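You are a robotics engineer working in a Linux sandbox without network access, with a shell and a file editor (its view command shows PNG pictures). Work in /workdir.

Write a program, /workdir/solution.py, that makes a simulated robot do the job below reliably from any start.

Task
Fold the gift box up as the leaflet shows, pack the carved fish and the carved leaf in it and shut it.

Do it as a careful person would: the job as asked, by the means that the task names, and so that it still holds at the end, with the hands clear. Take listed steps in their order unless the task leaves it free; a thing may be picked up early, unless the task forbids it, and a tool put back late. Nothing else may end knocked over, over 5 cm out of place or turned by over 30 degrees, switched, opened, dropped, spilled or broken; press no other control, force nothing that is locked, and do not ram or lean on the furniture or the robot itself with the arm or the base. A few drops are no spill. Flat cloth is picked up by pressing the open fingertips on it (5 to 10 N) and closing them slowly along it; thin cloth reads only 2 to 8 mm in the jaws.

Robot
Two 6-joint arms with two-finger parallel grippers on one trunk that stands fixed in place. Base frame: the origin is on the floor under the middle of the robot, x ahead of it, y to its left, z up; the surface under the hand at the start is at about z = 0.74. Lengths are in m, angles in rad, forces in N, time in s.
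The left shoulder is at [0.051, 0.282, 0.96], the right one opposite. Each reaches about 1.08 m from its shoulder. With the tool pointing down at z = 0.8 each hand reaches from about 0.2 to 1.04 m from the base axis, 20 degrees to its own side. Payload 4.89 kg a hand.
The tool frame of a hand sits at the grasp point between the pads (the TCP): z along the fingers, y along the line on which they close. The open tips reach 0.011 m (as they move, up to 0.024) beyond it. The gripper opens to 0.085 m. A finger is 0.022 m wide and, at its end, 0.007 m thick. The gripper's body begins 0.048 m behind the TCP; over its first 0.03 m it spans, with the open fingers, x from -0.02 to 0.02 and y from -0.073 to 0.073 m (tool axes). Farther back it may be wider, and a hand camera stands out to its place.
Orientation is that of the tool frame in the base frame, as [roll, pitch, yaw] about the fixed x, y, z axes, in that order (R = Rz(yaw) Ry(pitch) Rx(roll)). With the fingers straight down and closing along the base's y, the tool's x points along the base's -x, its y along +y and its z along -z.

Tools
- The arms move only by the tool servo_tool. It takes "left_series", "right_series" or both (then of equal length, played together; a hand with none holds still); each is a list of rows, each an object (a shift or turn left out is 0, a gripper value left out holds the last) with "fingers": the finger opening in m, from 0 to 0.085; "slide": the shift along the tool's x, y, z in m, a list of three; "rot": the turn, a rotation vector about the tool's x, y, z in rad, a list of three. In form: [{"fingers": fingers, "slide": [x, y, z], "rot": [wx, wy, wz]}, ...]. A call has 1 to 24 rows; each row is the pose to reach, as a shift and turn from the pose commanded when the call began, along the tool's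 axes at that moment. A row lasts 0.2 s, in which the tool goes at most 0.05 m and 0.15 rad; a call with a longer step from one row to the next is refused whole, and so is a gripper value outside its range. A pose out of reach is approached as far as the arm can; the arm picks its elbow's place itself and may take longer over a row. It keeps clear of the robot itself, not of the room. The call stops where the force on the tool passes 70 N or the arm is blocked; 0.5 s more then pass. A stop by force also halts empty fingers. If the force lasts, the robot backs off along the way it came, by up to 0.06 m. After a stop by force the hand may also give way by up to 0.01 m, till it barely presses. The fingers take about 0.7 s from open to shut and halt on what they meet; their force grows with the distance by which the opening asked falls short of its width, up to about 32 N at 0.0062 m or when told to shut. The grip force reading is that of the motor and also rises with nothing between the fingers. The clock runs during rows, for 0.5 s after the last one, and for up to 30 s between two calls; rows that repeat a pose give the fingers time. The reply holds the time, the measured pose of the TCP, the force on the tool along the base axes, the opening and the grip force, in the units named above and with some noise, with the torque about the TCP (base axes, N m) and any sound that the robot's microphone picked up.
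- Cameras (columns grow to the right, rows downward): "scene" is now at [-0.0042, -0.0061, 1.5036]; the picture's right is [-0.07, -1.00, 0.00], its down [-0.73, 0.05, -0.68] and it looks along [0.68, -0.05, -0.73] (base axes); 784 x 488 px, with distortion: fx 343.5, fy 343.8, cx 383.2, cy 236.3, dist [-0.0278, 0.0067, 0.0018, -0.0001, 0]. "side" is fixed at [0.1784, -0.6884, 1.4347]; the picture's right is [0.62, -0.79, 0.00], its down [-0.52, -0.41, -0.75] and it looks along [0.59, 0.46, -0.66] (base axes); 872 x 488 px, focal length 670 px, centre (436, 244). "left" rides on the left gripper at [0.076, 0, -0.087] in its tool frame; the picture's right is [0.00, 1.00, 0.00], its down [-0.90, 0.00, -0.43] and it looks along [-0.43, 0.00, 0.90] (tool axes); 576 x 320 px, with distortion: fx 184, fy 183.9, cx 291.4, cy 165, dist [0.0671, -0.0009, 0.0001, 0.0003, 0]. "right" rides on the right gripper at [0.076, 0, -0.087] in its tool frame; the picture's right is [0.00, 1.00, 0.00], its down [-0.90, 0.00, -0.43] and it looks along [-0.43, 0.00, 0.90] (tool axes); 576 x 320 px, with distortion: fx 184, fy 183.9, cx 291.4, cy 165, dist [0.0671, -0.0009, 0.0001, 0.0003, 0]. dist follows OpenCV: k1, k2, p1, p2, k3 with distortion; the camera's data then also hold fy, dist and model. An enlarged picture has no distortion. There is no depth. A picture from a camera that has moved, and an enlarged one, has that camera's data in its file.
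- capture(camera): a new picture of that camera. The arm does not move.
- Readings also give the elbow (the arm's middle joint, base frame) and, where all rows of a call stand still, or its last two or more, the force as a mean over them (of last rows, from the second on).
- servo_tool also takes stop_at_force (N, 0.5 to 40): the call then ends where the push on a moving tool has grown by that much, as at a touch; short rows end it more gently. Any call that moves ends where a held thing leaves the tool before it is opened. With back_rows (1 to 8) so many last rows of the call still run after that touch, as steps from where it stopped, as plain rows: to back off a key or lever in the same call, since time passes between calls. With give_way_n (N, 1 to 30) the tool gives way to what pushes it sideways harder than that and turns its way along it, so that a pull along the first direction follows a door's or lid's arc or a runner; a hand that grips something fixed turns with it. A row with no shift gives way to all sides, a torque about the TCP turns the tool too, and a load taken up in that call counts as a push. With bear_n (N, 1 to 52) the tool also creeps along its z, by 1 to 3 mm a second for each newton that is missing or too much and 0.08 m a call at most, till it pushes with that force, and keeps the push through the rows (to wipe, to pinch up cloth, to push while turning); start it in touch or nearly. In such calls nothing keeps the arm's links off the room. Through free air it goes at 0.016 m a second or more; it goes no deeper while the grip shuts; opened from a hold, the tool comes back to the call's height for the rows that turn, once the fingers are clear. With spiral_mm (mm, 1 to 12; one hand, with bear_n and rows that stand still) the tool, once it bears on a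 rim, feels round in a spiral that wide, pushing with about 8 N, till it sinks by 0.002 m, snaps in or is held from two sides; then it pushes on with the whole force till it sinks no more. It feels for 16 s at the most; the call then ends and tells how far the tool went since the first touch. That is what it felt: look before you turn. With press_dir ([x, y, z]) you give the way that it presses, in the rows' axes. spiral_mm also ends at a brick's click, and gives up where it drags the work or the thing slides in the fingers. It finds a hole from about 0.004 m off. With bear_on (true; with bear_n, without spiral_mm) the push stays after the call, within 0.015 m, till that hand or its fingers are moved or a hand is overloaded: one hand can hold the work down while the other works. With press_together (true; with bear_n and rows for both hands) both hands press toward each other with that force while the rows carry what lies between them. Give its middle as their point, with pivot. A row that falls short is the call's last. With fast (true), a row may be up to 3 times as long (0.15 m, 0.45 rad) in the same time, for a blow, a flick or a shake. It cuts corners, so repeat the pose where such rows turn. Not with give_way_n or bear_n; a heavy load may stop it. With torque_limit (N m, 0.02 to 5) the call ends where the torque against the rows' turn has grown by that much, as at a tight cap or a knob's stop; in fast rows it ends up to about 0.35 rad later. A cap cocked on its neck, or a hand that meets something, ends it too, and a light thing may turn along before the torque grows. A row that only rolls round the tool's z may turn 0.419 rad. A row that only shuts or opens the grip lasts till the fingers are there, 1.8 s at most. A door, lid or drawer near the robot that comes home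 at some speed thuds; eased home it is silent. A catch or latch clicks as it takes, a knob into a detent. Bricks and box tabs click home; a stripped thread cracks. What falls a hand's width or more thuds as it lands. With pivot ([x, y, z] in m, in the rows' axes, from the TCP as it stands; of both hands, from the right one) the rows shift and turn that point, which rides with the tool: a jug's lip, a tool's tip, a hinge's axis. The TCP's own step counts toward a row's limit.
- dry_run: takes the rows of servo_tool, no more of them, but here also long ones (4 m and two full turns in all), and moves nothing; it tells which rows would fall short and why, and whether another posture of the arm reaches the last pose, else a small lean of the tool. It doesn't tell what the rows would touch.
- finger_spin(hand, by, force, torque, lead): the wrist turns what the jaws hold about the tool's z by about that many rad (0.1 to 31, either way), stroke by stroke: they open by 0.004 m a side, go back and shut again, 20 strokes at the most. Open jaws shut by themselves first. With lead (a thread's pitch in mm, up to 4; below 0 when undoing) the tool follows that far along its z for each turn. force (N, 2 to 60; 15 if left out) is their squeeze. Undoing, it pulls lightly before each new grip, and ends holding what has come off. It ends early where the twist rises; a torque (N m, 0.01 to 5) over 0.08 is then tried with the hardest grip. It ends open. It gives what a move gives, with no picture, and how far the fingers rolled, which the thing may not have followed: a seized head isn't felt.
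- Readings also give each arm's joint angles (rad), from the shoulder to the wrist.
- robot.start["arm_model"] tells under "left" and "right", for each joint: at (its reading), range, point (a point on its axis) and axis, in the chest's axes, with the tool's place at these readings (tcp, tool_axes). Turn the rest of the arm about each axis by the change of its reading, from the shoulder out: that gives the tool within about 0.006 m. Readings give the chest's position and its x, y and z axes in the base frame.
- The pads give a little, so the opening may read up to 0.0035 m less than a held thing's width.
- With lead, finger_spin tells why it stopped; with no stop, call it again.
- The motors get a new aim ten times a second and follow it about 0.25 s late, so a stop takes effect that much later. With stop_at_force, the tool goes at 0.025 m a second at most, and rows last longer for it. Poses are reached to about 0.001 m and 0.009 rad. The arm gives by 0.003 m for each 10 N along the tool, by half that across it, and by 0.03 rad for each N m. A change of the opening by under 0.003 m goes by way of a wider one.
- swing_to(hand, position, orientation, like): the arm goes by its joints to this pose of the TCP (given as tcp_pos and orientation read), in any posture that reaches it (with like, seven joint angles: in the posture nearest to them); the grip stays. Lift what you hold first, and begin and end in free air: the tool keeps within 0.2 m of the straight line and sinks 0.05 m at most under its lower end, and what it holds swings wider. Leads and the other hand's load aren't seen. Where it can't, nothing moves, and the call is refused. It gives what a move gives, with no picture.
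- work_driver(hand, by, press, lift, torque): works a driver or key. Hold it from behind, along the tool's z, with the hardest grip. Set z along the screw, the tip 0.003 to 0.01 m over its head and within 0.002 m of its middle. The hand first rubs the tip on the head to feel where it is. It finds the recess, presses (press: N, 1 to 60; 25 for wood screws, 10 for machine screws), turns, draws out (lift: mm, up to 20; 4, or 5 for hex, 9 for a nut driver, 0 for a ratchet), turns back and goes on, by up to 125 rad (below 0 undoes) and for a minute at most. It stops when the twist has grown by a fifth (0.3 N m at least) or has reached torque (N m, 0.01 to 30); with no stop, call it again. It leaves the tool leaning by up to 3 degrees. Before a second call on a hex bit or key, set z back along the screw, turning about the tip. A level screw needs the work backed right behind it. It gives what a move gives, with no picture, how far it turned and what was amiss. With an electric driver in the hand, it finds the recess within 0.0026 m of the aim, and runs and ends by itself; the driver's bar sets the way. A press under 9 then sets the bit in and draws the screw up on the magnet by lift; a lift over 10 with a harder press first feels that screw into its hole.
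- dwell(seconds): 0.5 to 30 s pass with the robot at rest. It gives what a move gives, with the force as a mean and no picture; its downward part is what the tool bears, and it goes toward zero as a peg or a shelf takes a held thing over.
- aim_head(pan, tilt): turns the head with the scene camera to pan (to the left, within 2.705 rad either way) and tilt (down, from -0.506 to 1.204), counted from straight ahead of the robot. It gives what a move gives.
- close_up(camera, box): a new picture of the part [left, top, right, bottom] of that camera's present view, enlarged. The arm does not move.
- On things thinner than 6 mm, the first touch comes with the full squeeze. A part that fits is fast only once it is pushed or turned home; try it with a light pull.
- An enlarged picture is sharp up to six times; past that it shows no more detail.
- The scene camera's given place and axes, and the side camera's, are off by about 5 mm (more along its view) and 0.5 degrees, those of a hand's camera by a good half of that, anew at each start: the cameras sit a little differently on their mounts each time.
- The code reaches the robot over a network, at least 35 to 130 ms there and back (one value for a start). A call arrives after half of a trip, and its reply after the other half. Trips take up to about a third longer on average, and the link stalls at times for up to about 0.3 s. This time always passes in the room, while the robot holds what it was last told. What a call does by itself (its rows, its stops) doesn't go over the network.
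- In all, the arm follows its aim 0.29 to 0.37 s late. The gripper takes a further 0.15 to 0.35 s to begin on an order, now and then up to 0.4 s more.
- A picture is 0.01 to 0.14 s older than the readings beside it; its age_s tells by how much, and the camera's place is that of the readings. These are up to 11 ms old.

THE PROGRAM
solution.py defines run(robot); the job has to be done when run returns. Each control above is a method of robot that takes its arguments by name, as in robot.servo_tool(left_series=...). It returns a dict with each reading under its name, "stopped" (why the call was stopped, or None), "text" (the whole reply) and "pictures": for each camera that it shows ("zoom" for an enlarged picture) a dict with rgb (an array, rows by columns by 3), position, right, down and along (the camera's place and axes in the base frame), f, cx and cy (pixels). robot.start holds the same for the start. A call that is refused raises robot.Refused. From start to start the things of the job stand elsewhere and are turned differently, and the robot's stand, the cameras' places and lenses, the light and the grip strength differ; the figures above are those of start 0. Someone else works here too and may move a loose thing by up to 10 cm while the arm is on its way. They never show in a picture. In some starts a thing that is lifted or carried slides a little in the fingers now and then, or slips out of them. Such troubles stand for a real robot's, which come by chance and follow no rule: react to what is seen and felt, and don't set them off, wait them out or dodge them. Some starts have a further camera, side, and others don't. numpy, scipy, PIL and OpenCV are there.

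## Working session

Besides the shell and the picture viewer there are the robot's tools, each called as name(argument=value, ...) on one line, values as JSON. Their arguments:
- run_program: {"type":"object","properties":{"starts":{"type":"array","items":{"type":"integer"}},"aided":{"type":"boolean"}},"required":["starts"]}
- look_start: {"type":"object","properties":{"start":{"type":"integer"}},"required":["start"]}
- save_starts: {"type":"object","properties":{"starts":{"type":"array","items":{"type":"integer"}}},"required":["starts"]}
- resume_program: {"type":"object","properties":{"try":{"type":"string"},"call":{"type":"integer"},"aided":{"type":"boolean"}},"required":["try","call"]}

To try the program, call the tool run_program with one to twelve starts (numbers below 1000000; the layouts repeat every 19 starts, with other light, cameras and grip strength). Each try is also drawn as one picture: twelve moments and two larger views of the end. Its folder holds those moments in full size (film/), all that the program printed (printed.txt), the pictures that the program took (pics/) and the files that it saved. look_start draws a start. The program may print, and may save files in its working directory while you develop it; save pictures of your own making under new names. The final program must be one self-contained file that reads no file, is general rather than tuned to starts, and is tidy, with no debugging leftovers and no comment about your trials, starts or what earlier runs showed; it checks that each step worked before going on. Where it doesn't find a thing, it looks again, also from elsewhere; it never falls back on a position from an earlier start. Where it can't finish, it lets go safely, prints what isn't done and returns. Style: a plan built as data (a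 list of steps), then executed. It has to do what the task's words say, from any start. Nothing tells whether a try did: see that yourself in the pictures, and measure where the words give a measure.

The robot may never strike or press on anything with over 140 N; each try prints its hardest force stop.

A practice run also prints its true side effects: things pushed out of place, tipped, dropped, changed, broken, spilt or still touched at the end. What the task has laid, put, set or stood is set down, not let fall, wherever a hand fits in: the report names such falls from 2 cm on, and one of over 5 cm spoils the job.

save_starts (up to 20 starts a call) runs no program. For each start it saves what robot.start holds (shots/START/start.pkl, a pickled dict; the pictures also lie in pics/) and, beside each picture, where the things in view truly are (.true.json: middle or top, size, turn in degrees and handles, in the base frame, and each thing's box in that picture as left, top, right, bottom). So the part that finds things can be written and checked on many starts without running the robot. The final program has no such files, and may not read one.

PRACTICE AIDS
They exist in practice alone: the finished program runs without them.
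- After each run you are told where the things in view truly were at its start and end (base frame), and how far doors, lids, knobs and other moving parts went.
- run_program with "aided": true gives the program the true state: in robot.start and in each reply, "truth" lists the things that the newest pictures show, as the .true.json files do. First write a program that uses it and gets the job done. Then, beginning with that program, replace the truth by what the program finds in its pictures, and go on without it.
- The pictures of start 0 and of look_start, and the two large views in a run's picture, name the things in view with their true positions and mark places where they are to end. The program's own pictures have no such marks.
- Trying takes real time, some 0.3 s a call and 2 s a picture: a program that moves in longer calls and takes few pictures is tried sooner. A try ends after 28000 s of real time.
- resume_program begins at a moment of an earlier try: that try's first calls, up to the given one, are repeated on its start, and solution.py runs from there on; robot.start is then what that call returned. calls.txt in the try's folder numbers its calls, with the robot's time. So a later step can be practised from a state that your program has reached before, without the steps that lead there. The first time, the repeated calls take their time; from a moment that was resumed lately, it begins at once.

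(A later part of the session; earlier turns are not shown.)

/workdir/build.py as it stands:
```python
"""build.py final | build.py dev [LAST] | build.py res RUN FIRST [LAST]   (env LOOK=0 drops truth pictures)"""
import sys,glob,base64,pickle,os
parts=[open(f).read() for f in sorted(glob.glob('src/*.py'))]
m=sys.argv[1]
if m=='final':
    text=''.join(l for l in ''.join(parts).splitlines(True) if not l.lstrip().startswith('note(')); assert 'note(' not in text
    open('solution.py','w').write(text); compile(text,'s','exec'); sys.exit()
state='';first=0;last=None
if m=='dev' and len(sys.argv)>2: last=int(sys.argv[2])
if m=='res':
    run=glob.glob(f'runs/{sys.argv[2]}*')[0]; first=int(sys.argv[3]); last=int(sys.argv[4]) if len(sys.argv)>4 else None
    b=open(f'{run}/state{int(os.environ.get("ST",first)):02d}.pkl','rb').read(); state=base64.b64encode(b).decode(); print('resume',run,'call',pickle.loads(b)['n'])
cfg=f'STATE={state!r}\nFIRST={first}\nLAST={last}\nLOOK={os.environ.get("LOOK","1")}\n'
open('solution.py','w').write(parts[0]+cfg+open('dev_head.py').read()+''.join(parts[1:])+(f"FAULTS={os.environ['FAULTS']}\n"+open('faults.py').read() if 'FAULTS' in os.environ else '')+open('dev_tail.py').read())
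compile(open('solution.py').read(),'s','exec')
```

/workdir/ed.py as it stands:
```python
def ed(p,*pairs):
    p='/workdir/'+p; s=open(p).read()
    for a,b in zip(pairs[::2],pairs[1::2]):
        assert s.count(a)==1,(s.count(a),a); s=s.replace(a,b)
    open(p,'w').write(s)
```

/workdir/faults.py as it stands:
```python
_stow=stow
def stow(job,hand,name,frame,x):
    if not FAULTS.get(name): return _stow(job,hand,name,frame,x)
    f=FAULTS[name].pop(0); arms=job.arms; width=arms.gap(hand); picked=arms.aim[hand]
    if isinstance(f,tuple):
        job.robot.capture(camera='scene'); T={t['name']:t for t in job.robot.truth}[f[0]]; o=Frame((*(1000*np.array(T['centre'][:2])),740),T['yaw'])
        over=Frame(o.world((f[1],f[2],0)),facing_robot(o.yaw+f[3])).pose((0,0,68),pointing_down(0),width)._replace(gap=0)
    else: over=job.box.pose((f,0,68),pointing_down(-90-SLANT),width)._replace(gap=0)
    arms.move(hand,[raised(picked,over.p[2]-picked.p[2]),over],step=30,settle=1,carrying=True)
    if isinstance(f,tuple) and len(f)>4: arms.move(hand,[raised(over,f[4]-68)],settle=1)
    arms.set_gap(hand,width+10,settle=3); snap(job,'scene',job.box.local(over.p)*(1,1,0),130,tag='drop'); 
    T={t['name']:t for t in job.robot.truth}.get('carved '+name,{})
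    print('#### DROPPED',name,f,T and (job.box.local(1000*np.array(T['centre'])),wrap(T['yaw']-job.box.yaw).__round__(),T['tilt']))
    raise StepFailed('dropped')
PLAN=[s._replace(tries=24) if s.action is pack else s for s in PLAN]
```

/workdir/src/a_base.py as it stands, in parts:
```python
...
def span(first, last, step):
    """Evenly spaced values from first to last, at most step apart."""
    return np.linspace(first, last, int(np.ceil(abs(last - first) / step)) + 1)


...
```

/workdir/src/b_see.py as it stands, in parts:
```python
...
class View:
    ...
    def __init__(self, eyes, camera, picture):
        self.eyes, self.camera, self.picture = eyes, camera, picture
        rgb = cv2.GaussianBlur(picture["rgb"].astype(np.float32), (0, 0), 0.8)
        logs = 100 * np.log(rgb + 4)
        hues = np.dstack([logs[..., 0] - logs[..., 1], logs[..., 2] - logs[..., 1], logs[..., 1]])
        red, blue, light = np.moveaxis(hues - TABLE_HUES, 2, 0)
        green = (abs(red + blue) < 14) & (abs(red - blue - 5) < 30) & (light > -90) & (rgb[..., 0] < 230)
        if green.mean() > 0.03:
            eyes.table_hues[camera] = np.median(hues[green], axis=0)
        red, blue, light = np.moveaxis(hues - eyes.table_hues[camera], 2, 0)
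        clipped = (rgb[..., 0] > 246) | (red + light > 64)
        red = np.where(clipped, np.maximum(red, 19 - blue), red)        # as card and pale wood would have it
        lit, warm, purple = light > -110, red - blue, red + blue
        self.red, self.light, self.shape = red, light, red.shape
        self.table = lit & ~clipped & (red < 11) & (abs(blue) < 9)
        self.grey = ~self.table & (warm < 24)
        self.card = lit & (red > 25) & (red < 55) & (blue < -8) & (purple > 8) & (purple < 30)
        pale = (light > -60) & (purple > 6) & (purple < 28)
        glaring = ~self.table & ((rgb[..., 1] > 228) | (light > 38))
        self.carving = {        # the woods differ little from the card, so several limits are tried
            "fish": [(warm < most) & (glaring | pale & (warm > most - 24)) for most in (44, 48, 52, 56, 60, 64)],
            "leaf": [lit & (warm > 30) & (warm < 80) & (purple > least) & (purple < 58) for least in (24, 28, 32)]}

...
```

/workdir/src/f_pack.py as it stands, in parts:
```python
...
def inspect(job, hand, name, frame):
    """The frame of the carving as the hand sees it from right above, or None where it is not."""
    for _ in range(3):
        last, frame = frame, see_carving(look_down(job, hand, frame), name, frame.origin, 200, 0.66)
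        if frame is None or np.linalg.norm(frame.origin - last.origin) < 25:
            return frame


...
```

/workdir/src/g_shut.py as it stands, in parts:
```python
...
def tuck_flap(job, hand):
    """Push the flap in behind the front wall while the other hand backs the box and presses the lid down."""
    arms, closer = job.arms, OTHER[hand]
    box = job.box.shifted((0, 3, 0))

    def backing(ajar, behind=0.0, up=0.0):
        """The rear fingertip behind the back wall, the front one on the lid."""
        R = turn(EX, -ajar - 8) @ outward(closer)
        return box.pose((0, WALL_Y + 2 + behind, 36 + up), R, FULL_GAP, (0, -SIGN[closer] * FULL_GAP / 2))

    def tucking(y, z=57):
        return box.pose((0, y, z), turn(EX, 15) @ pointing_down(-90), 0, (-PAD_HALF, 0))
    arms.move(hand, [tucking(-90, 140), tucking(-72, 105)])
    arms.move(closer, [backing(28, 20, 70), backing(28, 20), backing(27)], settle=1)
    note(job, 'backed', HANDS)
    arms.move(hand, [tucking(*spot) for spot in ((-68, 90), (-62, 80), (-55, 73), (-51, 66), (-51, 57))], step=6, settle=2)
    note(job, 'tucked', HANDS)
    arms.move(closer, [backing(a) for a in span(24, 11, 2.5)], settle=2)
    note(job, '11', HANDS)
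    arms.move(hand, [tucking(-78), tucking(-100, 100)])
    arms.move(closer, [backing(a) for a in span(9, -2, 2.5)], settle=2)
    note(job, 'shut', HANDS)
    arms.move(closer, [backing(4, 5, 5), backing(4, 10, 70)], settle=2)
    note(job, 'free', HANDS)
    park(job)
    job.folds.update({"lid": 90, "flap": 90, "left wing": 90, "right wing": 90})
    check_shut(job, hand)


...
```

```bash
cd /workdir && python3 - <<'E'
from ed import ed
ed('src/b_see.py','''        pale = (light > -60) & (purple > 6) & (purple < 28)
        glaring = ~self.table & ((rgb[..., 1] > 228) | (light > 38))
''','''        pale = (light > -60) & (purple > 6) & (purple < 28)
        glare = np.select([self.table, rgb[..., 1] > 235], [0, np.inf], light)      # washes pale wood out
''',
'''            "fish": [(warm < most) & (glaring | pale & (warm > most - 24)) for most in (44, 48, 52, 56, 60, 64)],
''','''            "fish": [(warm < most) & ((glare > least) | pale & (warm > most - 24))
                     for most, least in ((44, 38), (44, 50), (48, 44), (52, 50), (56, 50), (60, 50), (64, 50))],
''')
ed('src/f_pack.py','200, 0.66)','200, 0.7)')
ed('src/g_shut.py','span(24, 11, 2.5)','span(24, 8.5, 2.6)','span(9, -2, 2.5)','span(7, -2, 2.5)')
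E
python3 t18.py 056; cat t15.py | head -30
```

```text
start2014 head F80 L86 | F93/F93 F92/F92 f58/f02 F89/F89
start3004 head F79 L74 | F95/F95 F91/F91 f40/f02 F94/F94
start3009 head F72 L85 | F93/F93 f56/f59 f58/f57 f55/F50 f49/F57 F92/F92 F93/F93 F93/F93 f29/f29 F88/F88
start3020 head F70 L71 | f60/F63 f55/F59 f56/f55 F61/F60 F61/F63 F91/F91 F91/F91 F90/F91 f40/f09 F88/F88
start3028 head F74 L80 | F94/F94 F94/F94 f08/f02 F90/F90
start3031 head F80 L89 | F94/F94 F94/F94 f45/f67 F91/F91
start3034 head F81 L72 | F94/F94 F92/F92 f15/f08 F93/F93
start3037 head F79 L89 | f60/f59 f51/f55 F83/F83 F96/F96 F94/F93 f02/f02 F92/F92
start3045 head F77 L76 | F93/F93 F92/F92 f67/f67 f48/f48 F88/F88
from lib import *
o=[]
for s in (4,3007,3026,3045,3027,3009,3028,3048,3032,3034,15,3036,3037,3056,17,3020):
    st=start(s); v=View(Eyes(None),'left',st['pictures']['left']); T=things(s)
    c=v.project(500*(np.array([T['carved fish']['centre']])+T['carved leaf']['centre']))[0]
    f=lambda im:cv2.resize(cv2.getRectSubPix(im,(100,100),tuple(map(float,c))),None,fx=2,fy=2)
    m=np.dstack([np.mean(v.carving['leaf'],0)*255,np.any(v.carving['fish'][:3],0)*255,v.card*120]).astype(np.uint8)
    a=f(v.picture['rgb'][:,:,::-1].copy()); cv2.putText(a,str(s),(3,14),0,.5,(0,0,255)); o.append(np.vstack([a,f(m)]))
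    p=v.project(1000*np.array([T['carved fish']['centre']]))[0].astype(int); print(s,np.median(v.picture['rgb'][p[1]-3:p[1]+4,p[0]-3:p[0]+4],axis=(0,1)),end=' ')
cv2.imwrite('/tmp/a.png',np.vstack([np.hstack(o[:8]),np.hstack(o[8:])]))
```

```bash
cd /workdir && cat t16.py | head -30; time python3 t16.py 2>&1 | tail -30 | cut -c1-220
```

```text
from lib import *
from multiprocessing import Pool
def one(s):
    st=start(s); e=Eyes(None); V=[View(e,c,st['pictures'][c]) for c in('scene','left','right')]; tb=tbox(s)
    box,L=e.fit(V,tb,{},(8,5,3,3)); fr=[]
    for v in V:
        ins=ndimage.binary_erosion(v.covered(map(box.world,slabs({}))),iterations=3)&(v.light>-40); fr.append(v.card[ins].mean() if ins.sum()>50 else 1)
    return (s,*tb.local(box.origin)[:2],*L,*fr,*[e.table_hues[c][2] for c in('scene','left','right')])
S=sorted(int(d[6:]) for d in glob.glob('shots/*'))
with Pool(4) as p: R=np.array(sorted(p.map(one,S)))
np.set_printoptions(precision=2); print(np.percentile(R,(0,5,50,95,100),axis=0))
print(R[(R[:,6:9].min(1)<0.9)|(R[:,9:].max(1)>507)])
[[   0.     -4.9    -4.93  850.    285.    680.      0.99    0.95    0.96  447.57  465.58  457.71]
 [   3.9    -2.87   -3.51  887.5   508.    750.5     1.      0.97    0.97  458.65  471.45  461.98]
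 [3018.     -0.37   -0.77 1115.    770.    975.      1.      1.      0.99  477.22  488.07  480.8 ]
 [3053.1     2.26    2.11 1145.   1067.   1050.      1.      1.      1.    492.34  507.04  502.11]
 [3057.      4.3     3.58 1155.   1150.   1120.      1.      1.      1.    516.22  522.13  507.88]]
[[3004.     -0.89    0.7  1095.    790.   1010.      1.      1.      0.99  516.22  503.58  507.88]
 [3009.     -1.39   -0.35 1100.    660.    860.      1.      1.      1.    489.12  522.13  497.6 ]
 [3020.      2.54    0.37 1130.   1065.    930.      1.      0.98    0.98  486.33  497.55  507.56]
 [3034.     -2.61   -0.98 1050.    685.    685.      1.      1.      1.    487.3   509.43  505.65]
 [3037.      0.64    0.84 1085.    785.    910.      1.      0.99    1.    489.58  507.92  502.93]
 [3038.     -1.92   -0.45  910.    590.    895.      1.      1.      1.    496.05  508.31  501.15]]
real	1m13.602s
user	2m24.089s
sys	0m0.373s
```

```bash
cd /workdir && python3 build.py final && cp solution.py bak/final_057.py && rm -rf bak/src_057 && cp -r src bak/src_057 && wc -l solution.py && awk 'length>125{print FILENAME": "FNR": "length}' solution.py
```

```text
1445 solution.py
```

run_program(starts=[4009,4010,4011,4012,4013,4014,4015,4016,4017,4018])

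```text
start 4009: the program ran to its end; ended at 483 s after 238 calls; force stops 0; side effects: none; picture: runs/057_start4009/film.png
truly, at the start (base frame, m): gift box middle [0.763, -0.146, 0.741], turned 99.0 degrees; carved fish middle [0.705, 0.243, 0.758], turned -173.0 degrees; gift box inside top [0.761, -0.147, 0.743], turned 99.0 degrees; carved leaf middle [0.717, 0.16, 0.758], turned -173.0 degrees; orange t-shirt middle [0.841, 0.427, 0.783], its own corners (two of the hem, then the upper outer ends) [[0.85, 0.333, 0.744], [0.824, 0.437, 0.742], [0.969, 0.347, 0.752], [0.775, 0.362, 0.741]], the middle of its top edge [0.874, 0.537, 0.744], 12% lying open; duster middle [0.636, 0.449, 0.758], its own corners [[0.697, 0.511, 0.741], [0.738, 0.393, 0.753], [0.51, 0.388, 0.741], [0.594, 0.556, 0.741]], 34% lying open; order board middle [0.71, 0.201, 0.744], turned -173.0 degrees; gift box lid flap middle [0.513, -0.185, 0.741], turned to 0.0 degrees (shut 90.0, open 0.0); gift box lid middle [0.592, -0.173, 0.741], turned to -0.0 degrees (shut 90.0, open 0.0); gift box left lid wing middle [0.604, -0.271, 0.741], turned to 0.0 degrees (shut 90.0, open 0.0); gift box right lid wing middle [0.574, -0.076, 0.741], turned to 0.0 degrees (shut 90.0, open 0.0); gift box back wall middle [0.675, -0.16, 0.741], turned to -0.0 degrees (shut 90.0, open 0.0); gift box left back ear middle [0.692, -0.268, 0.741], turned to 0.0 degrees (shut 90.0, open 0.0); gift box right back ear middle [0.659, -0.052, 0.741], turned to 0.0 degrees (shut 90.0, open 0.0); gift box left side middle [0.78, -0.254, 0.741], turned to 0.0 degrees (shut 90.0, open 0.0); gift box right side middle [0.746, -0.038, 0.741], turned to 0.0 degrees (shut 90.0, open 0.0)
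truly, at the end (base frame, m): gift box middle [0.579, -0.087, 0.741], turned -91.0 degrees; carved fish middle [0.578, -0.122, 0.752], turned 149.0 degrees; gift box inside top [0.581, -0.087, 0.743], turned -91.0 degrees; carved leaf middle [0.58, -0.051, 0.752], turned 148.0 degrees; duster middle [0.636, 0.449, 0.758], its own corners [[0.697, 0.511, 0.741], [0.738, 0.393, 0.753], [0.51, 0.388, 0.741], [0.594, 0.556, 0.741]], 34% lying open; gift box right lid wing middle [0.58, -0.17, 0.77], turned to 87.5 degrees (shut 90.0, open 0.0); gift box right side middle [0.578, -0.174, 0.764], turned to 89.3 degrees (shut 90.0, open 0.0); gift box right front ear middle [0.515, -0.144, 0.764], turned to 89.6 degrees (shut 90.0, open 0.0); gift box right back ear middle [0.641, -0.15, 0.764], turned to 90.8 degrees (shut 90.0, open 0.0); gift box wall top middle [0.516, -0.086, 0.786], turned to 90.7 degrees (shut 90.0, open 0.0); gift box lid flap middle [0.523, -0.086, 0.769], turned to 91.2 degrees (shut 90.0, open 0.0); gift box front wall middle [0.513, -0.086, 0.764], turned to 89.3 degrees (shut 90.0, open 0.0); gift box lid middle [0.584, -0.087, 0.787], turned to 88.9 degrees (shut 90.0, open 0.0); gift box inner wall middle [0.52, -0.086, 0.764], turned to 88.4 degrees (shut 90.0, open 0.0); order board middle [0.71, 0.201, 0.744], turned -173.0 degrees; orange t-shirt middle [0.841, 0.427, 0.783], its own corners (two of the hem, then the upper outer ends) [[0.85, 0.333, 0.744], [0.824, 0.437, 0.742], [0.969, 0.347, 0.752], [0.775, 0.362, 0.741]], the middle of its top edge [0.874, 0.537, 0.744], 12% lying open
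truly, parts that move: gift box lid flap turns from 90 (shut) to 0 (open) degrees: 0 at the start, 0 to 117 on the way, 91.2 at the end; gift box lid turns from 90 (shut) to 0 (open) degrees: -0 at the start, -0.2 to 88.9 on the way, 88.9 at the end; gift box left lid wing turns from 90 (shut) to 0 (open) degrees: 0 at the start, -0.4 to 98.7 on the way, 87.5 at the end; gift box right lid wing turns from 90 (shut) to 0 (open) degrees: 0 at the start, 0 to 96.9 on the way, 87.5 at the end; gift box back wall turns from 90 (shut) to 0 (open) degrees: -0 at the start, -1.1 to 90.6 on the way, 90.6 at the end; gift box left back ear turns from 90 (shut) to 0 (open) degrees: 0 at the start, -78.9 to 172 on the way, 91.3 at the end; gift box right back ear turns from 90 (shut) to 0 (open) degrees: 0 at the start, -78.9 to 172 on the way, 90.8 at the end; gift box left side turns from 90 (shut) to 0 (open) degrees: 0 at the start, 0 to 161.3 on the way, 89.3 at the end
Could not pack the leaf: the leaf is not in the jaws.
The box is folded, packed and shut.

start 4010: the program ran to its end; ended at 408 s after 208 calls; force stops 0; side effects: none; picture: runs/057_start4010/film.png
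truly, at the start (base frame, m): gift box middle [0.817, -0.163, 0.741], turned -31.0 degrees; carved fish middle [0.633, 0.214, 0.758], turned -175.0 degrees; gift box inside top [0.817, -0.162, 0.743], turned -31.0 degrees; carved leaf middle [0.641, 0.13, 0.758], turned -175.0 degrees; gift box left front ear middle [0.676, -0.186, 0.741], turned to -0.0 degrees (shut 90.0, open 0.0); gift box inner wall middle [0.745, -0.284, 0.741], turned to 0.0 degrees (shut 90.0, open 0.0); gift box wall top middle [0.758, -0.262, 0.741], turned to -0.0 degrees (shut 90.0, open 0.0); gift box front wall middle [0.771, -0.24, 0.741], turned to -0.0 degrees (shut 90.0, open 0.0); order board middle [0.636, 0.172, 0.744], turned -175.0 degrees; gift box left side middle [0.723, -0.107, 0.741], turned to 0.0 degrees (shut 90.0, open 0.0); duster middle [0.686, 0.349, 0.758], its own corners [[0.747, 0.411, 0.741], [0.788, 0.293, 0.753], [0.56, 0.288, 0.741], [0.644, 0.456, 0.741]], 34% lying open; gift box right front ear middle [0.863, -0.298, 0.741], turned to -0.0 degrees (shut 90.0, open 0.0); gift box left back ear middle [0.768, -0.031, 0.741], turned to 0.0 degrees (shut 90.0, open 0.0); gift box right side middle [0.91, -0.219, 0.741], turned to 0.0 degrees (shut 90.0, open 0.0); gift box back wall middle [0.862, -0.086, 0.741], turned to -0.0 degrees (shut 90.0, open 0.0)
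truly, at the end (base frame, m): gift box middle [0.632, -0.107, 0.741], turned -91.0 degrees; carved fish middle [0.63, -0.143, 0.752], turned 150.0 degrees; gift box inside top [0.633, -0.107, 0.743], turned -91.0 degrees; carved leaf middle [0.634, -0.071, 0.752], turned 150.0 degrees; duster middle [0.686, 0.349, 0.758], its own corners [[0.747, 0.411, 0.741], [0.788, 0.293, 0.753], [0.56, 0.288, 0.741], [0.644, 0.456, 0.741]], 34% lying open; gift box right front ear middle [0.567, -0.164, 0.764], turned to 89.6 degrees (shut 90.0, open 0.0); gift box right lid wing middle [0.632, -0.19, 0.77], turned to 87.4 degrees (shut 90.0, open 0.0); gift box right side middle [0.63, -0.194, 0.764], turned to 89.2 degrees (shut 90.0, open 0.0); gift box wall top middle [0.568, -0.106, 0.787], turned to 89.8 degrees (shut 90.0, open 0.0); order board middle [0.636, 0.172, 0.744], turned -175.0 degrees; gift box front wall middle [0.565, -0.106, 0.764], turned to 89.3 degrees (shut 90.0, open 0.0); gift box lid flap middle [0.575, -0.106, 0.768], turned to 90.8 degrees (shut 90.0, open 0.0); gift box inner wall middle [0.572, -0.106, 0.764], turned to 89.3 degrees (shut 90.0, open 0.0); gift box right back ear middle [0.693, -0.169, 0.764], turned to 91.4 degrees (shut 90.0, open 0.0); gift box lid middle [0.636, -0.107, 0.786], turned to 89.4 degrees (shut 90.0, open 0.0)
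truly, parts that move: gift box left front ear turns from 90 (shut) to 0 (open) degrees: -0 at the start, -78.8 to 157.5 on the way, 89.6 at the end; gift box inner wall turns from 90 (shut) to 0 (open) degrees: 0 at the start, 0 to 106.6 on the way, 89.3 at the end; gift box wall top turns from 90 (shut) to 0 (open) degrees: -0 at the start, -0 to 117.6 on the way, 89.8 at the end; gift box front wall turns from 90 (shut) to 0 (open) degrees: -0 at the start, -0 to 90.6 on the way, 89.3 at the end; gift box left side turns from 90 (shut) to 0 (open) degrees: 0 at the start, 0 to 161.2 on the way, 89.2 at the end; gift box right front ear turns from 90 (shut) to 0 (open) degrees: -0 at the start, -78.9 to 159.8 on the way, 89.6 at the end; gift box left back ear turns from 90 (shut) to 0 (open) degrees: 0 at the start, -78.9 to 172 on the way, 91.4 at the end; gift box right side turns from 90 (shut) to 0 (open) degrees: 0 at the start, -0.1 to 161.3 on the way, 89.2 at the end
The box is folded, packed and shut.

start 4011: the program ran to its end; ended at 480 s after 237 calls; force stops 0; side effects: none; picture: runs/057_start4011/film.png
truly, at the start (base frame, m): gift box middle [0.726, -0.179, 0.741], turned -98.0 degrees; carved fish middle [0.675, 0.096, 0.758], turned -63.0 degrees; gift box inside top [0.728, -0.179, 0.743], turned -98.0 degrees; carved leaf middle [0.749, 0.135, 0.758], turned -63.0 degrees; gift box right front ear middle [0.62, -0.274, 0.741], turned to -0.0 degrees (shut 90.0, open 0.0); gift box inner wall middle [0.587, -0.16, 0.741], turned to 0.0 degrees (shut 90.0, open 0.0); gift box wall top middle [0.612, -0.163, 0.741], turned to -0.0 degrees (shut 90.0, open 0.0); gift box front wall middle [0.638, -0.167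, 0.741], turned to -0.0 degrees (shut 90.0, open 0.0); gift box right side middle [0.711, -0.287, 0.741], turned to 0.0 degrees (shut 90.0, open 0.0); gift box right back ear middle [0.799, -0.299, 0.741], turned to 0.0 degrees (shut 90.0, open 0.0); gift box left front ear middle [0.651, -0.058, 0.741], turned to -0.0 degrees (shut 90.0, open 0.0); gift box back wall middle [0.815, -0.192, 0.741], turned to -0.0 degrees (shut 90.0, open 0.0); gift box left side middle [0.742, -0.071, 0.741], turned to 0.0 degrees (shut 90.0, open 0.0); order board middle [0.712, 0.115, 0.744], turned -63.0 degrees; gift box right lid wing middle [0.887, -0.302, 0.741], turned to 0.0 degrees (shut 90.0, open 0.0); duster middle [0.686, 0.349, 0.758], its own corners [[0.747, 0.411, 0.741], [0.788, 0.293, 0.753], [0.56, 0.288, 0.741], [0.644, 0.456, 0.741]], 34% lying open
truly, at the end (base frame, m): gift box middle [0.631, -0.187, 0.741], turned -91.0 degrees; carved fish middle [0.635, -0.225, 0.752], turned -27.0 degrees; gift box inside top [0.633, -0.187, 0.743], turned -91.0 degrees; carved leaf middle [0.633, -0.15, 0.752], turned -30.0 degrees; gift box right front ear middle [0.566, -0.244, 0.764], turned to 89.6 degrees (shut 90.0, open 0.0); gift box right lid wing middle [0.631, -0.27, 0.77], turned to 87.4 degrees (shut 90.0, open 0.0); gift box right side middle [0.629, -0.274, 0.764], turned to 89.1 degrees (shut 90.0, open 0.0); duster middle [0.686, 0.349, 0.758], its own corners [[0.747, 0.411, 0.741], [0.788, 0.293, 0.753], [0.56, 0.288, 0.741], [0.644, 0.456, 0.741]], 34% lying open; gift box wall top middle [0.567, -0.186, 0.787], turned to 88.3 degrees (shut 90.0, open 0.0); gift box lid flap middle [0.574, -0.186, 0.769], turned to 91.1 degrees (shut 90.0, open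 0.0); gift box front wall middle [0.564, -0.186, 0.764], turned to 89.3 degrees (shut 90.0, open 0.0); gift box inner wall middle [0.571, -0.186, 0.765], turned to 90.8 degrees (shut 90.0, open 0.0); gift box lid middle [0.635, -0.187, 0.787], turned to 89.2 degrees (shut 90.0, open 0.0); gift box right back ear middle [0.692, -0.25, 0.764], turned to 91.9 degrees (shut 90.0, open 0.0); gift box left front ear middle [0.569, -0.128, 0.764], turned to 89.6 degrees (shut 90.0, open 0.0); gift box back wall middle [0.697, -0.189, 0.764], turned to 90.6 degrees (shut 90.0, open 0.0)
truly, parts that move: gift box right front ear turns from 90 (shut) to 0 (open) degrees: -0 at the start, -78.9 to 158.4 on the way, 89.6 at the end; gift box inner wall turns from 90 (shut) to 0 (open) degrees: 0 at the start, 0 to 108.3 on the way, 90.8 at the end; gift box wall top turns from 90 (shut) to 0 (open) degrees: -0 at the start, -0 to 116.5 on the way, 88.3 at the end; gift box front wall turns from 90 (shut) to 0 (open) degrees: -0 at the start, -0 to 90.6 on the way, 89.3 at the end; gift box right side turns from 90 (shut) to 0 (open) degrees: 0 at the start, 0 to 161.4 on the way, 89.1 at the end; gift box right back ear turns from 90 (shut) to 0 (open) degrees: 0 at the start, -78.9 to 172 on the way, 91.9 at the end; gift box left front ear turns from 90 (shut) to 0 (open) degrees: -0 at the start, -78.8 to 158.3 on the way, 89.6 at the end; gift box back wall turns from 90 (shut) to 0 (open) degrees: -0 at the start, -1.1 to 90.6 on the way, 90.6 at the end
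Could not pack the fish: the fish is not in the jaws.
The box is folded, packed and shut.

start 4012: the program ran to its end; ended at 416 s after 208 calls; force stops 0; side effects: none; picture: runs/057_start4012/film.png
truly, at the start (base frame, m): gift box middle [0.626, -0.177, 0.741], turned -105.0 degrees; carved fish middle [0.669, 0.13, 0.758], turned 151.0 degrees; gift box inside top [0.628, -0.177, 0.743], turned -105.0 degrees; carved leaf middle [0.63, 0.056, 0.758], turned 151.0 degrees; duster middle [0.636, 0.349, 0.758], its own corners [[0.697, 0.412, 0.741], [0.738, 0.293, 0.753], [0.51, 0.288, 0.741], [0.594, 0.456, 0.741]], 34% lying open; order board middle [0.649, 0.093, 0.744], turned 151.0 degrees; orange t-shirt middle [0.841, 0.327, 0.783], its own corners (two of the hem, then the upper outer ends) [[0.85, 0.233, 0.744], [0.824, 0.337, 0.742], [0.969, 0.247, 0.752], [0.775, 0.263, 0.741]], the middle of its top edge [0.874, 0.437, 0.744], 12% lying open; gift box right side middle [0.599, -0.282, 0.741], turned to 0.0 degrees (shut 90.0, open 0.0); gift box right front ear middle [0.51, -0.259, 0.741], turned to -0.0 degrees (shut 90.0, open 0.0); gift box right back ear middle [0.685, -0.304, 0.741], turned to 0.0 degrees (shut 90.0, open 0.0); gift box front wall middle [0.54, -0.154, 0.741], turned to -0.0 degrees (shut 90.0, open 0.0); gift box wall top middle [0.515, -0.148, 0.741], turned to -0.0 degrees (shut 90.0, open 0.0); gift box inner wall middle [0.49, -0.141, 0.741], turned to -0.0 degrees (shut 90.0, open 0.0); gift box back wall middle [0.713, -0.199, 0.741], turned to -0.0 degrees (shut 90.0, open 0.0); gift box right lid wing middle [0.772, -0.316, 0.741], turned to 0.0 degrees (shut 90.0, open 0.0); gift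 box left front ear middle [0.565, -0.048, 0.741], turned to -0.0 degrees (shut 90.0, open 0.0)
truly, at the end (base frame, m): gift box middle [0.58, -0.207, 0.741], turned -91.0 degrees; carved fish middle [0.577, -0.243, 0.752], turned 150.0 degrees; gift box inside top [0.581, -0.207, 0.743], turned -91.0 degrees; carved leaf middle [0.583, -0.17, 0.752], turned 151.0 degrees; gift box right front ear middle [0.515, -0.264, 0.764], turned to 89.6 degrees (shut 90.0, open 0.0); gift box right lid wing middle [0.58, -0.29, 0.77], turned to 87.5 degrees (shut 90.0, open 0.0); gift box right side middle [0.578, -0.294, 0.764], turned to 89.3 degrees (shut 90.0, open 0.0); duster middle [0.636, 0.349, 0.758], its own corners [[0.697, 0.412, 0.741], [0.738, 0.293, 0.753], [0.51, 0.288, 0.741], [0.594, 0.456, 0.741]], 34% lying open; gift box wall top middle [0.516, -0.206, 0.787], turned to 90.5 degrees (shut 90.0, open 0.0); gift box lid flap middle [0.523, -0.206, 0.769], turned to 91.0 degrees (shut 90.0, open 0.0); gift box front wall middle [0.513, -0.206, 0.764], turned to 89.3 degrees (shut 90.0, open 0.0); gift box inner wall middle [0.52, -0.206, 0.764], turned to 88.6 degrees (shut 90.0, open 0.0); gift box lid middle [0.584, -0.207, 0.787], turned to 89.2 degrees (shut 90.0, open 0.0); gift box right back ear middle [0.642, -0.269, 0.764], turned to 90.7 degrees (shut 90.0, open 0.0); gift box back wall middle [0.646, -0.208, 0.764], turned to 90.6 degrees (shut 90.0, open 0.0); gift box left front ear middle [0.517, -0.148, 0.764], turned to 89.6 degrees (shut 90.0, open 0.0)
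truly, parts that move: gift box right side turns from 90 (shut) to 0 (open) degrees: 0 at the start, 0 to 161.5 on the way, 89.3 at the end; gift box right front ear turns from 90 (shut) to 0 (open) degrees: -0 at the start, -78.9 to 159.4 on the way, 89.6 at the end; gift box right back ear turns from 90 (shut) to 0 (open) degrees: 0 at the start, -78.9 to 172 on the way, 90.7 at the end; gift box front wall turns from 90 (shut) to 0 (open) degrees: -0 at the start, -0 to 90.6 on the way, 89.3 at the end; gift box wall top turns from 90 (shut) to 0 (open) degrees: -0 at the start, -0 to 118.4 on the way, 90.5 at the end; gift box inner wall turns from 90 (shut) to 0 (open) degrees: -0 at the start, -0 to 105.8 on the way, 88.6 at the end; gift box back wall turns from 90 (shut) to 0 (open) degrees: -0 at the start, -1.1 to 90.6 on the way, 90.6 at the end; gift box right lid wing turns from 90 (shut) to 0 (open) degrees: 0 at the start, -0.2 to 95.7 on the way, 87.5 at the end
The box is folded, packed and shut.

start 4013: the program ran to its end; ended at 418 s after 207 calls; force stops 0; side effects: none; picture: runs/057_start4013/film.png
truly, at the start (base frame, m): gift box middle [0.632, -0.169, 0.741], turned -125.0 degrees; carved fish middle [0.748, 0.141, 0.758], turned -138.0 degrees; gift box inside top [0.633, -0.17, 0.743], turned -125.0 degrees; carved leaf middle [0.805, 0.079, 0.758], turned -138.0 degrees; gift box right lid wing middle [0.719, -0.351, 0.741], turned to 0.0 degrees (shut 90.0, open 0.0); gift box right back ear middle [0.642, -0.309, 0.741], turned to 0.0 degrees (shut 90.0, open 0.0); order board middle [0.776, 0.11, 0.744], turned -138.0 degrees; gift box lid middle [0.774, -0.268, 0.741], turned to -0.0 degrees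 (shut 90.0, open 0.0); gift box back wall middle [0.705, -0.22, 0.741], turned to -0.0 degrees (shut 90.0, open 0.0); gift box right side middle [0.569, -0.259, 0.741], turned to 0.0 degrees (shut 90.0, open 0.0); gift box lid flap middle [0.839, -0.314, 0.741], turned to 0.0 degrees (shut 90.0, open 0.0); orange t-shirt middle [0.791, 0.327, 0.783], its own corners (two of the hem, then the upper outer ends) [[0.8, 0.233, 0.744], [0.774, 0.337, 0.742], [0.919, 0.247, 0.752], [0.725, 0.263, 0.741]], the middle of its top edge [0.824, 0.437, 0.744], 12% lying open; gift box left front ear middle [0.619, -0.027, 0.741], turned to -0.0 degrees (shut 90.0, open 0.0); duster middle [0.586, 0.349, 0.758], its own corners [[0.647, 0.412, 0.741], [0.688, 0.293, 0.753], [0.46, 0.288, 0.741], [0.544, 0.456, 0.741]], 34% lying open; gift box left lid wing middle [0.832, -0.189, 0.741], turned to 0.0 degrees (shut 90.0, open 0.0); gift box left back ear middle [0.767, -0.131, 0.741], turned to 0.0 degrees (shut 90.0, open 0.0)
truly, at the end (base frame, m): gift box middle [0.528, -0.159, 0.741], turned -91.0 degrees; carved fish middle [0.524, -0.194, 0.752], turned 152.0 degrees; gift box inside top [0.53, -0.159, 0.743], turned -91.0 degrees; carved leaf middle [0.53, -0.121, 0.752], turned 150.0 degrees; duster middle [0.586, 0.349, 0.758], its own corners [[0.647, 0.412, 0.741], [0.688, 0.293, 0.753], [0.46, 0.288, 0.741], [0.544, 0.456, 0.741]], 34% lying open; gift box right lid wing middle [0.529, -0.241, 0.769], turned to 87.5 degrees (shut 90.0, open 0.0); gift box right side middle [0.527, -0.245, 0.764], turned to 89.3 degrees (shut 90.0, open 0.0); gift box right front ear middle [0.464, -0.216, 0.764], turned to 89.6 degrees (shut 90.0, open 0.0); gift box right back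 ear middle [0.59, -0.221, 0.764], turned to 91.4 degrees (shut 90.0, open 0.0); gift box wall top middle [0.465, -0.158, 0.786], turned to 90.9 degrees (shut 90.0, open 0.0); gift box lid middle [0.533, -0.159, 0.786], turned to 89.7 degrees (shut 90.0, open 0.0); gift box lid flap middle [0.472, -0.158, 0.768], turned to 90.6 degrees (shut 90.0, open 0.0); gift box inner wall middle [0.468, -0.158, 0.764], turned to 88.2 degrees (shut 90.0, open 0.0); gift box front wall middle [0.461, -0.158, 0.764], turned to 89.3 degrees (shut 90.0, open 0.0); gift box back wall middle [0.595, -0.16, 0.764], turned to 90.6 degrees (shut 90.0, open 0.0); orange t-shirt middle [0.791, 0.327, 0.783], its own corners (two of the hem, then the upper outer ends) [[0.8, 0.233, 0.744], [0.774, 0.337, 0.742], [0.919, 0.247, 0.752], [0.725, 0.263, 0.741]], the middle of its top edge [0.824, 0.437, 0.744], 12% lying open
truly, parts that move: gift box right lid wing turns from 90 (shut) to 0 (open) degrees: 0 at the start, -0.6 to 100.8 on the way, 87.5 at the end; gift box right back ear turns from 90 (shut) to 0 (open) degrees: 0 at the start, -78.9 to 172 on the way, 91.4 at the end; gift box lid turns from 90 (shut) to 0 (open) degrees: -0 at the start, -0.3 to 89.7 on the way, 89.7 at the end; gift box back wall turns from 90 (shut) to 0 (open) degrees: -0 at the start, -1.1 to 90.6 on the way, 90.6 at the end; gift box right side turns from 90 (shut) to 0 (open) degrees: 0 at the start, 0 to 161.5 on the way, 89.3 at the end; gift box lid flap turns from 90 (shut) to 0 (open) degrees: 0 at the start, 0 to 115.1 on the way, 90.6 at the end; gift box left front ear turns from 90 (shut) to 0 (open) degrees: -0 at the start, -78.8 to 159.9 on the way, 89.6 at the end; gift box left lid wing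 turns from 90 (shut) to 0 (open) degrees: 0 at the start, 0 to 99.8 on the way, 87.5 at the end
The box is folded, packed and shut.

start 4014: the program ran to its end; ended at 420 s after 211 calls; force stops 0; side effects: none; picture: runs/057_start4014/film.png
truly, at the start (base frame, m): gift box middle [0.697, -0.148, 0.741], turned -113.0 degrees; carved fish middle [0.797, 0.194, 0.758], turned -149.0 degrees; gift box inside top [0.698, -0.149, 0.743], turned -113.0 degrees; carved leaf middle [0.842, 0.123, 0.758], turned -149.0 degrees; duster middle [0.686, 0.399, 0.758], its own corners [[0.747, 0.462, 0.741], [0.788, 0.343, 0.753], [0.56, 0.338, 0.741], [0.644, 0.506, 0.741]], 34% lying open; gift box right back ear middle [0.735, -0.283, 0.741], turned to 0.0 degrees (shut 90.0, open 0.0); gift box right side middle [0.654, -0.248, 0.741], turned to 0.0 degrees (shut 90.0, open 0.0); orange t-shirt middle [0.891, 0.377, 0.783], its own corners (two of the hem, then the upper outer ends) [[0.9, 0.283, 0.744], [0.874, 0.387, 0.742], [1.019, 0.297, 0.752], [0.825, 0.313, 0.741]], the middle of its top edge [0.924, 0.487, 0.744], 12% lying open; gift box right lid wing middle [0.82, -0.308, 0.741], turned to 0.0 degrees (shut 90.0, open 0.0); order board middle [0.819, 0.158, 0.744], turned -149.0 degrees; gift box back wall middle [0.779, -0.183, 0.741], turned to -0.0 degrees (shut 90.0, open 0.0); gift box right front ear middle [0.569, -0.212, 0.741], turned to -0.0 degrees (shut 90.0, open 0.0); gift box lid middle [0.856, -0.216, 0.741], turned to -0.0 degrees (shut 90.0, open 0.0); gift box front wall middle [0.615, -0.113, 0.741], turned to -0.0 degrees (shut 90.0, open 0.0); gift box wall top middle [0.591, -0.103, 0.741], turned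 to -0.0 degrees (shut 90.0, open 0.0); gift box lid flap middle [0.929, -0.247, 0.741], turned to 0.0 degrees (shut 90.0, open 0.0)
truly, at the end (base frame, m): gift box middle [0.627, -0.102, 0.741], turned -92.0 degrees; carved fish middle [0.626, -0.137, 0.752], turned 149.0 degrees; gift box inside top [0.629, -0.102, 0.743], turned -92.0 degrees; carved leaf middle [0.629, -0.065, 0.752], turned 148.0 degrees; duster middle [0.686, 0.399, 0.758], its own corners [[0.747, 0.462, 0.741], [0.788, 0.343, 0.753], [0.56, 0.338, 0.741], [0.644, 0.506, 0.741]], 34% lying open; gift box right front ear middle [0.562, -0.158, 0.764], turned to 89.6 degrees (shut 90.0, open 0.0); gift box right side middle [0.624, -0.189, 0.764], turned to 89.1 degrees (shut 90.0, open 0.0); gift box right lid wing middle [0.626, -0.185, 0.769], turned to 87.4 degrees (shut 90.0, open 0.0); gift box wall top middle [0.564, -0.1, 0.787], turned to 83.6 degrees (shut 90.0, open 0.0); gift box front wall middle [0.56, -0.1, 0.764], turned to 89.4 degrees (shut 90.0, open 0.0); gift box lid flap middle [0.571, -0.1, 0.768], turned to 90.6 degrees (shut 90.0, open 0.0); gift box inner wall middle [0.567, -0.1, 0.765], turned to 95.4 degrees (shut 90.0, open 0.0); gift box right back ear middle [0.688, -0.165, 0.764], turned to 91.3 degrees (shut 90.0, open 0.0); gift box lid middle [0.632, -0.102, 0.786], turned to 89.7 degrees (shut 90.0, open 0.0)
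truly, parts that move: gift box right back ear turns from 90 (shut) to 0 (open) degrees: 0 at the start, -78.8 to 172 on the way, 91.3 at the end; gift box right side turns from 90 (shut) to 0 (open) degrees: 0 at the start, -0.1 to 161.2 on the way, 89.1 at the end; gift box right lid wing turns from 90 (shut) to 0 (open) degrees: 0 at the start, -0.3 to 99.5 on the way, 87.4 at the end; gift box back wall turns from 90 (shut) to 0 (open) degrees: -0 at the start, -1.1 to 90.6 on the way, 90.6 at the end; gift box right front ear turns from 90 (shut) to 0 (open) degrees: -0 at the start, -78.8 to 159.3 on the way, 89.6 at the end; gift box lid turns from 90 (shut) to 0 (open) degrees: -0 at the start, -0.3 to 89.7 on the way, 89.7 at the end; gift box front wall turns from 90 (shut) to 0 (open) degrees: -0 at the start, -0 to 90.6 on the way, 89.4 at the end; gift box wall top turns from 90 (shut) to 0 (open) degrees: -0 at the start, -0 to 114 on the way, 83.6 at the end
The box is folded, packed and shut.

start 4015: the program ran to its end; ended at 434 s after 211 calls; force stops 0; side effects: none; picture: runs/057_start4015/film.png
truly, at the start (base frame, m): gift box middle [0.78, -0.177, 0.741], turned -86.0 degrees; carved fish middle [0.623, 0.059, 0.758], turned -6.0 degrees; gift box inside top [0.782, -0.177, 0.743], turned -86.0 degrees; carved leaf middle [0.631, 0.143, 0.758], turned -6.0 degrees; gift box right front ear middle [0.696, -0.292, 0.741], turned to -0.0 degrees (shut 90.0, open 0.0); duster middle [0.686, 0.349, 0.758], its own corners [[0.747, 0.412, 0.741], [0.788, 0.293, 0.753], [0.56, 0.288, 0.741], [0.644, 0.456, 0.741]], 34% lying open; gift box inner wall middle [0.64, -0.187, 0.741], turned to 0.0 degrees (shut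 90.0, open 0.0); gift box wall top middle [0.665, -0.185, 0.741], turned to -0.0 degrees (shut 90.0, open 0.0); gift box front wall middle [0.691, -0.183, 0.741], turned to -0.0 degrees (shut 90.0, open 0.0); gift box right side middle [0.788, -0.286, 0.741], turned to 0.0 degrees (shut 90.0, open 0.0); order board middle [0.628, 0.101, 0.744], turned -6.0 degrees; orange t-shirt middle [0.891, 0.327, 0.783], its own corners (two of the hem, then the upper outer ends) [[0.9, 0.233, 0.744], [0.874, 0.337, 0.742], [1.019, 0.247, 0.752], [0.825, 0.263, 0.741]], the middle of its top edge [0.924, 0.437, 0.744], 12% lying open; gift box right back ear middle [0.876, -0.279, 0.741], turned to 0.0 degrees (shut 90.0, open 0.0); gift box left front ear middle [0.681, -0.074, 0.741], turned to -0.0 degrees (shut 90.0, open 0.0); gift box back wall middle [0.869, -0.17, 0.741], turned to -0.0 degrees (shut 90.0, open 0.0); gift box left side middle [0.772, -0.068, 0.741], turned to 0.0 degrees (shut 90.0, open 0.0)
truly, at the end (base frame, m): gift box middle [0.629, -0.187, 0.741], turned -91.0 degrees; carved fish middle [0.634, -0.222, 0.752], turned -31.0 degrees; gift box inside top [0.631, -0.187, 0.743], turned -91.0 degrees; carved leaf middle [0.629, -0.148, 0.752], turned -30.0 degrees; gift box right front ear middle [0.565, -0.244, 0.764], turned to 89.6 degrees (shut 90.0, open 0.0); gift box right lid wing middle [0.63, -0.27, 0.77], turned to 87.5 degrees (shut 90.0, open 0.0); gift box right side middle [0.628, -0.274, 0.764], turned to 89.2 degrees (shut 90.0, open 0.0); gift box wall top middle [0.566, -0.186, 0.787], turned to 90.1 degrees (shut 90.0, open 0.0); duster middle [0.686, 0.349, 0.758], its own corners [[0.747, 0.412, 0.741], [0.788, 0.293, 0.753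], [0.56, 0.288, 0.741], [0.644, 0.456, 0.741]], 34% lying open; gift box front wall middle [0.562, -0.186, 0.764], turned to 89.3 degrees (shut 90.0, open 0.0); gift box lid flap middle [0.573, -0.186, 0.768], turned to 90.8 degrees (shut 90.0, open 0.0); gift box inner wall middle [0.57, -0.186, 0.764], turned to 89.0 degrees (shut 90.0, open 0.0); gift box lid middle [0.634, -0.187, 0.786], turned to 89.5 degrees (shut 90.0, open 0.0); gift box right back ear middle [0.691, -0.249, 0.764], turned to 92.6 degrees (shut 90.0, open 0.0); gift box left front ear middle [0.567, -0.128, 0.764], turned to 89.6 degrees (shut 90.0, open 0.0); gift box back wall middle [0.696, -0.188, 0.764], turned to 90.6 degrees (shut 90.0, open 0.0)
truly, parts that move: gift box right front ear turns from 90 (shut) to 0 (open) degrees: -0 at the start, -78.9 to 157.4 on the way, 89.6 at the end; gift box inner wall turns from 90 (shut) to 0 (open) degrees: 0 at the start, 0 to 109.2 on the way, 89 at the end; gift box wall top turns from 90 (shut) to 0 (open) degrees: -0 at the start, -0 to 117.4 on the way, 90.1 at the end; gift box front wall turns from 90 (shut) to 0 (open) degrees: -0 at the start, -0 to 90.6 on the way, 89.3 at the end; gift box right side turns from 90 (shut) to 0 (open) degrees: 0 at the start, -0.2 to 161.4 on the way, 89.2 at the end; gift box right back ear turns from 90 (shut) to 0 (open) degrees: 0 at the start, -78.8 to 172 on the way, 92.6 at the end; gift box left front ear turns from 90 (shut) to 0 (open) degrees: -0 at the start, -78.9 to 156.9 on the way, 89.6 at the end; gift box back wall turns from 90 (shut) to 0 (open) degrees: -0 at the start, -1.1 to 90.6 on the way, 90.6 at the end
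The box is folded, packed and shut.

start 4016: the program ran to its end; ended at 423 s after 210 calls; force stops 0; side effects: none; picture: runs/057_start4016/film.png
truly, at the start (base frame, m): gift box middle [0.58, -0.108, 0.741], turned -78.0 degrees; carved fish middle [0.581, 0.277, 0.758], turned 93.0 degrees; gift box inside top [0.582, -0.107, 0.743], turned -78.0 degrees; carved leaf middle [0.497, 0.271, 0.758], turned 93.0 degrees; order board middle [0.539, 0.275, 0.744], turned 93.0 degrees; gift box right back ear middle [0.689, -0.196, 0.741], turned to 0.0 degrees (shut 90.0, open 0.0); gift box right lid wing middle [0.773, -0.168, 0.741], turned to 0.0 degrees (shut 90.0, open 0.0); gift box right side middle [0.603, -0.214, 0.741], turned to 0.0 degrees (shut 90.0, open 0.0); duster middle [0.586, 0.449, 0.758], its own corners [[0.647, 0.511, 0.741], [0.688, 0.393, 0.753], [0.46, 0.388, 0.741], [0.544, 0.556, 0.741]], 34% lying open; gift box back wall middle [0.668, -0.089, 0.741], turned to -0.0 degrees (shut 90.0, open 0.0); gift box lid middle [0.75, -0.072, 0.741], turned to -0.0 degrees (shut 90.0, open 0.0); gift box right front ear middle [0.513, -0.233, 0.741], turned to -0.0 degrees (shut 90.0, open 0.0); gift box lid flap middle [0.828, -0.056, 0.741], turned to 0.0 degrees (shut 90.0, open 0.0); gift box front wall middle [0.493, -0.126, 0.741], turned to -0.0 degrees (shut 90.0, open 0.0); orange t-shirt middle [0.791, 0.427, 0.783], its own corners (two of the hem, then the upper outer ends) [[0.8, 0.333, 0.744], [0.774, 0.437, 0.742], [0.919, 0.347, 0.752], [0.725, 0.362, 0.741]], the middle of its top edge [0.824, 0.537, 0.744], 12% lying open; gift box wall top middle [0.467, -0.131, 0.741], turned to -0.0 degrees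 (shut 90.0, open 0.0)
truly, at the end (base frame, m): gift box middle [0.53, -0.029, 0.741], turned -90.0 degrees; carved fish middle [0.529, -0.065, 0.752], turned 153.0 degrees; gift box inside top [0.532, -0.029, 0.743], turned -90.0 degrees; carved leaf middle [0.532, 0.007, 0.752], turned 151.0 degrees; duster middle [0.586, 0.449, 0.758], its own corners [[0.647, 0.511, 0.741], [0.688, 0.393, 0.753], [0.46, 0.388, 0.741], [0.544, 0.556, 0.741]], 34% lying open; order board middle [0.539, 0.275, 0.744], turned 93.0 degrees; orange t-shirt middle [0.791, 0.427, 0.783], its own corners (two of the hem, then the upper outer ends) [[0.8, 0.333, 0.744], [0.774, 0.437, 0.742], [0.919, 0.347, 0.752], [0.725, 0.362, 0.741]], the middle of its top edge [0.824, 0.537, 0.744], 12% lying open; gift box right side middle [0.531, -0.116, 0.764], turned to 89.2 degrees (shut 90.0, open 0.0); gift box right lid wing middle [0.533, -0.112, 0.769], turned to 87.5 degrees (shut 90.0, open 0.0); gift box right front ear middle [0.467, -0.088, 0.764], turned to 89.6 degrees (shut 90.0, open 0.0); gift box right back ear middle [0.592, -0.09, 0.764], turned to 92.9 degrees (shut 90.0, open 0.0); gift box left side middle [0.529, 0.057, 0.764], turned to 89.2 degrees (shut 90.0, open 0.0); gift box left lid wing middle [0.531, 0.053, 0.769], turned to 87.5 degrees (shut 90.0, open 0.0); gift box wall top middle [0.466, -0.03, 0.787], turned to 89.9 degrees (shut 90.0, open 0.0)
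truly, parts that move: gift box right back ear turns from 90 (shut) to 0 (open) degrees: 0 at the start, -78.8 to 172 on the way, 92.9 at the end; gift box right lid wing turns from 90 (shut) to 0 (open) degrees: 0 at the start, -0.3 to 98 on the way, 87.5 at the end; gift box right side turns from 90 (shut) to 0 (open) degrees: 0 at the start, 0 to 161.4 on the way, 89.2 at the end; gift box back wall turns from 90 (shut) to 0 (open) degrees: -0 at the start, -1.1 to 90.6 on the way, 90.6 at the end; gift box lid turns from 90 (shut) to 0 (open) degrees: -0 at the start, -0.3 to 89.9 on the way, 89.9 at the end; gift box right front ear turns from 90 (shut) to 0 (open) degrees: -0 at the start, -78.9 to 157.2 on the way, 89.6 at the end; gift box lid flap turns from 90 (shut) to 0 (open) degrees: 0 at the start, 0 to 109.4 on the way, 90.4 at the end; gift box front wall turns from 90 (shut) to 0 (open) degrees: -0 at the start, -0 to 90.6 on the way, 89.3 at the end
The box is folded, packed and shut.

start 4017: the program ran to its end; ended at 459 s after 221 calls; force stops 0; side effects: none; picture: runs/057_start4017/film.png
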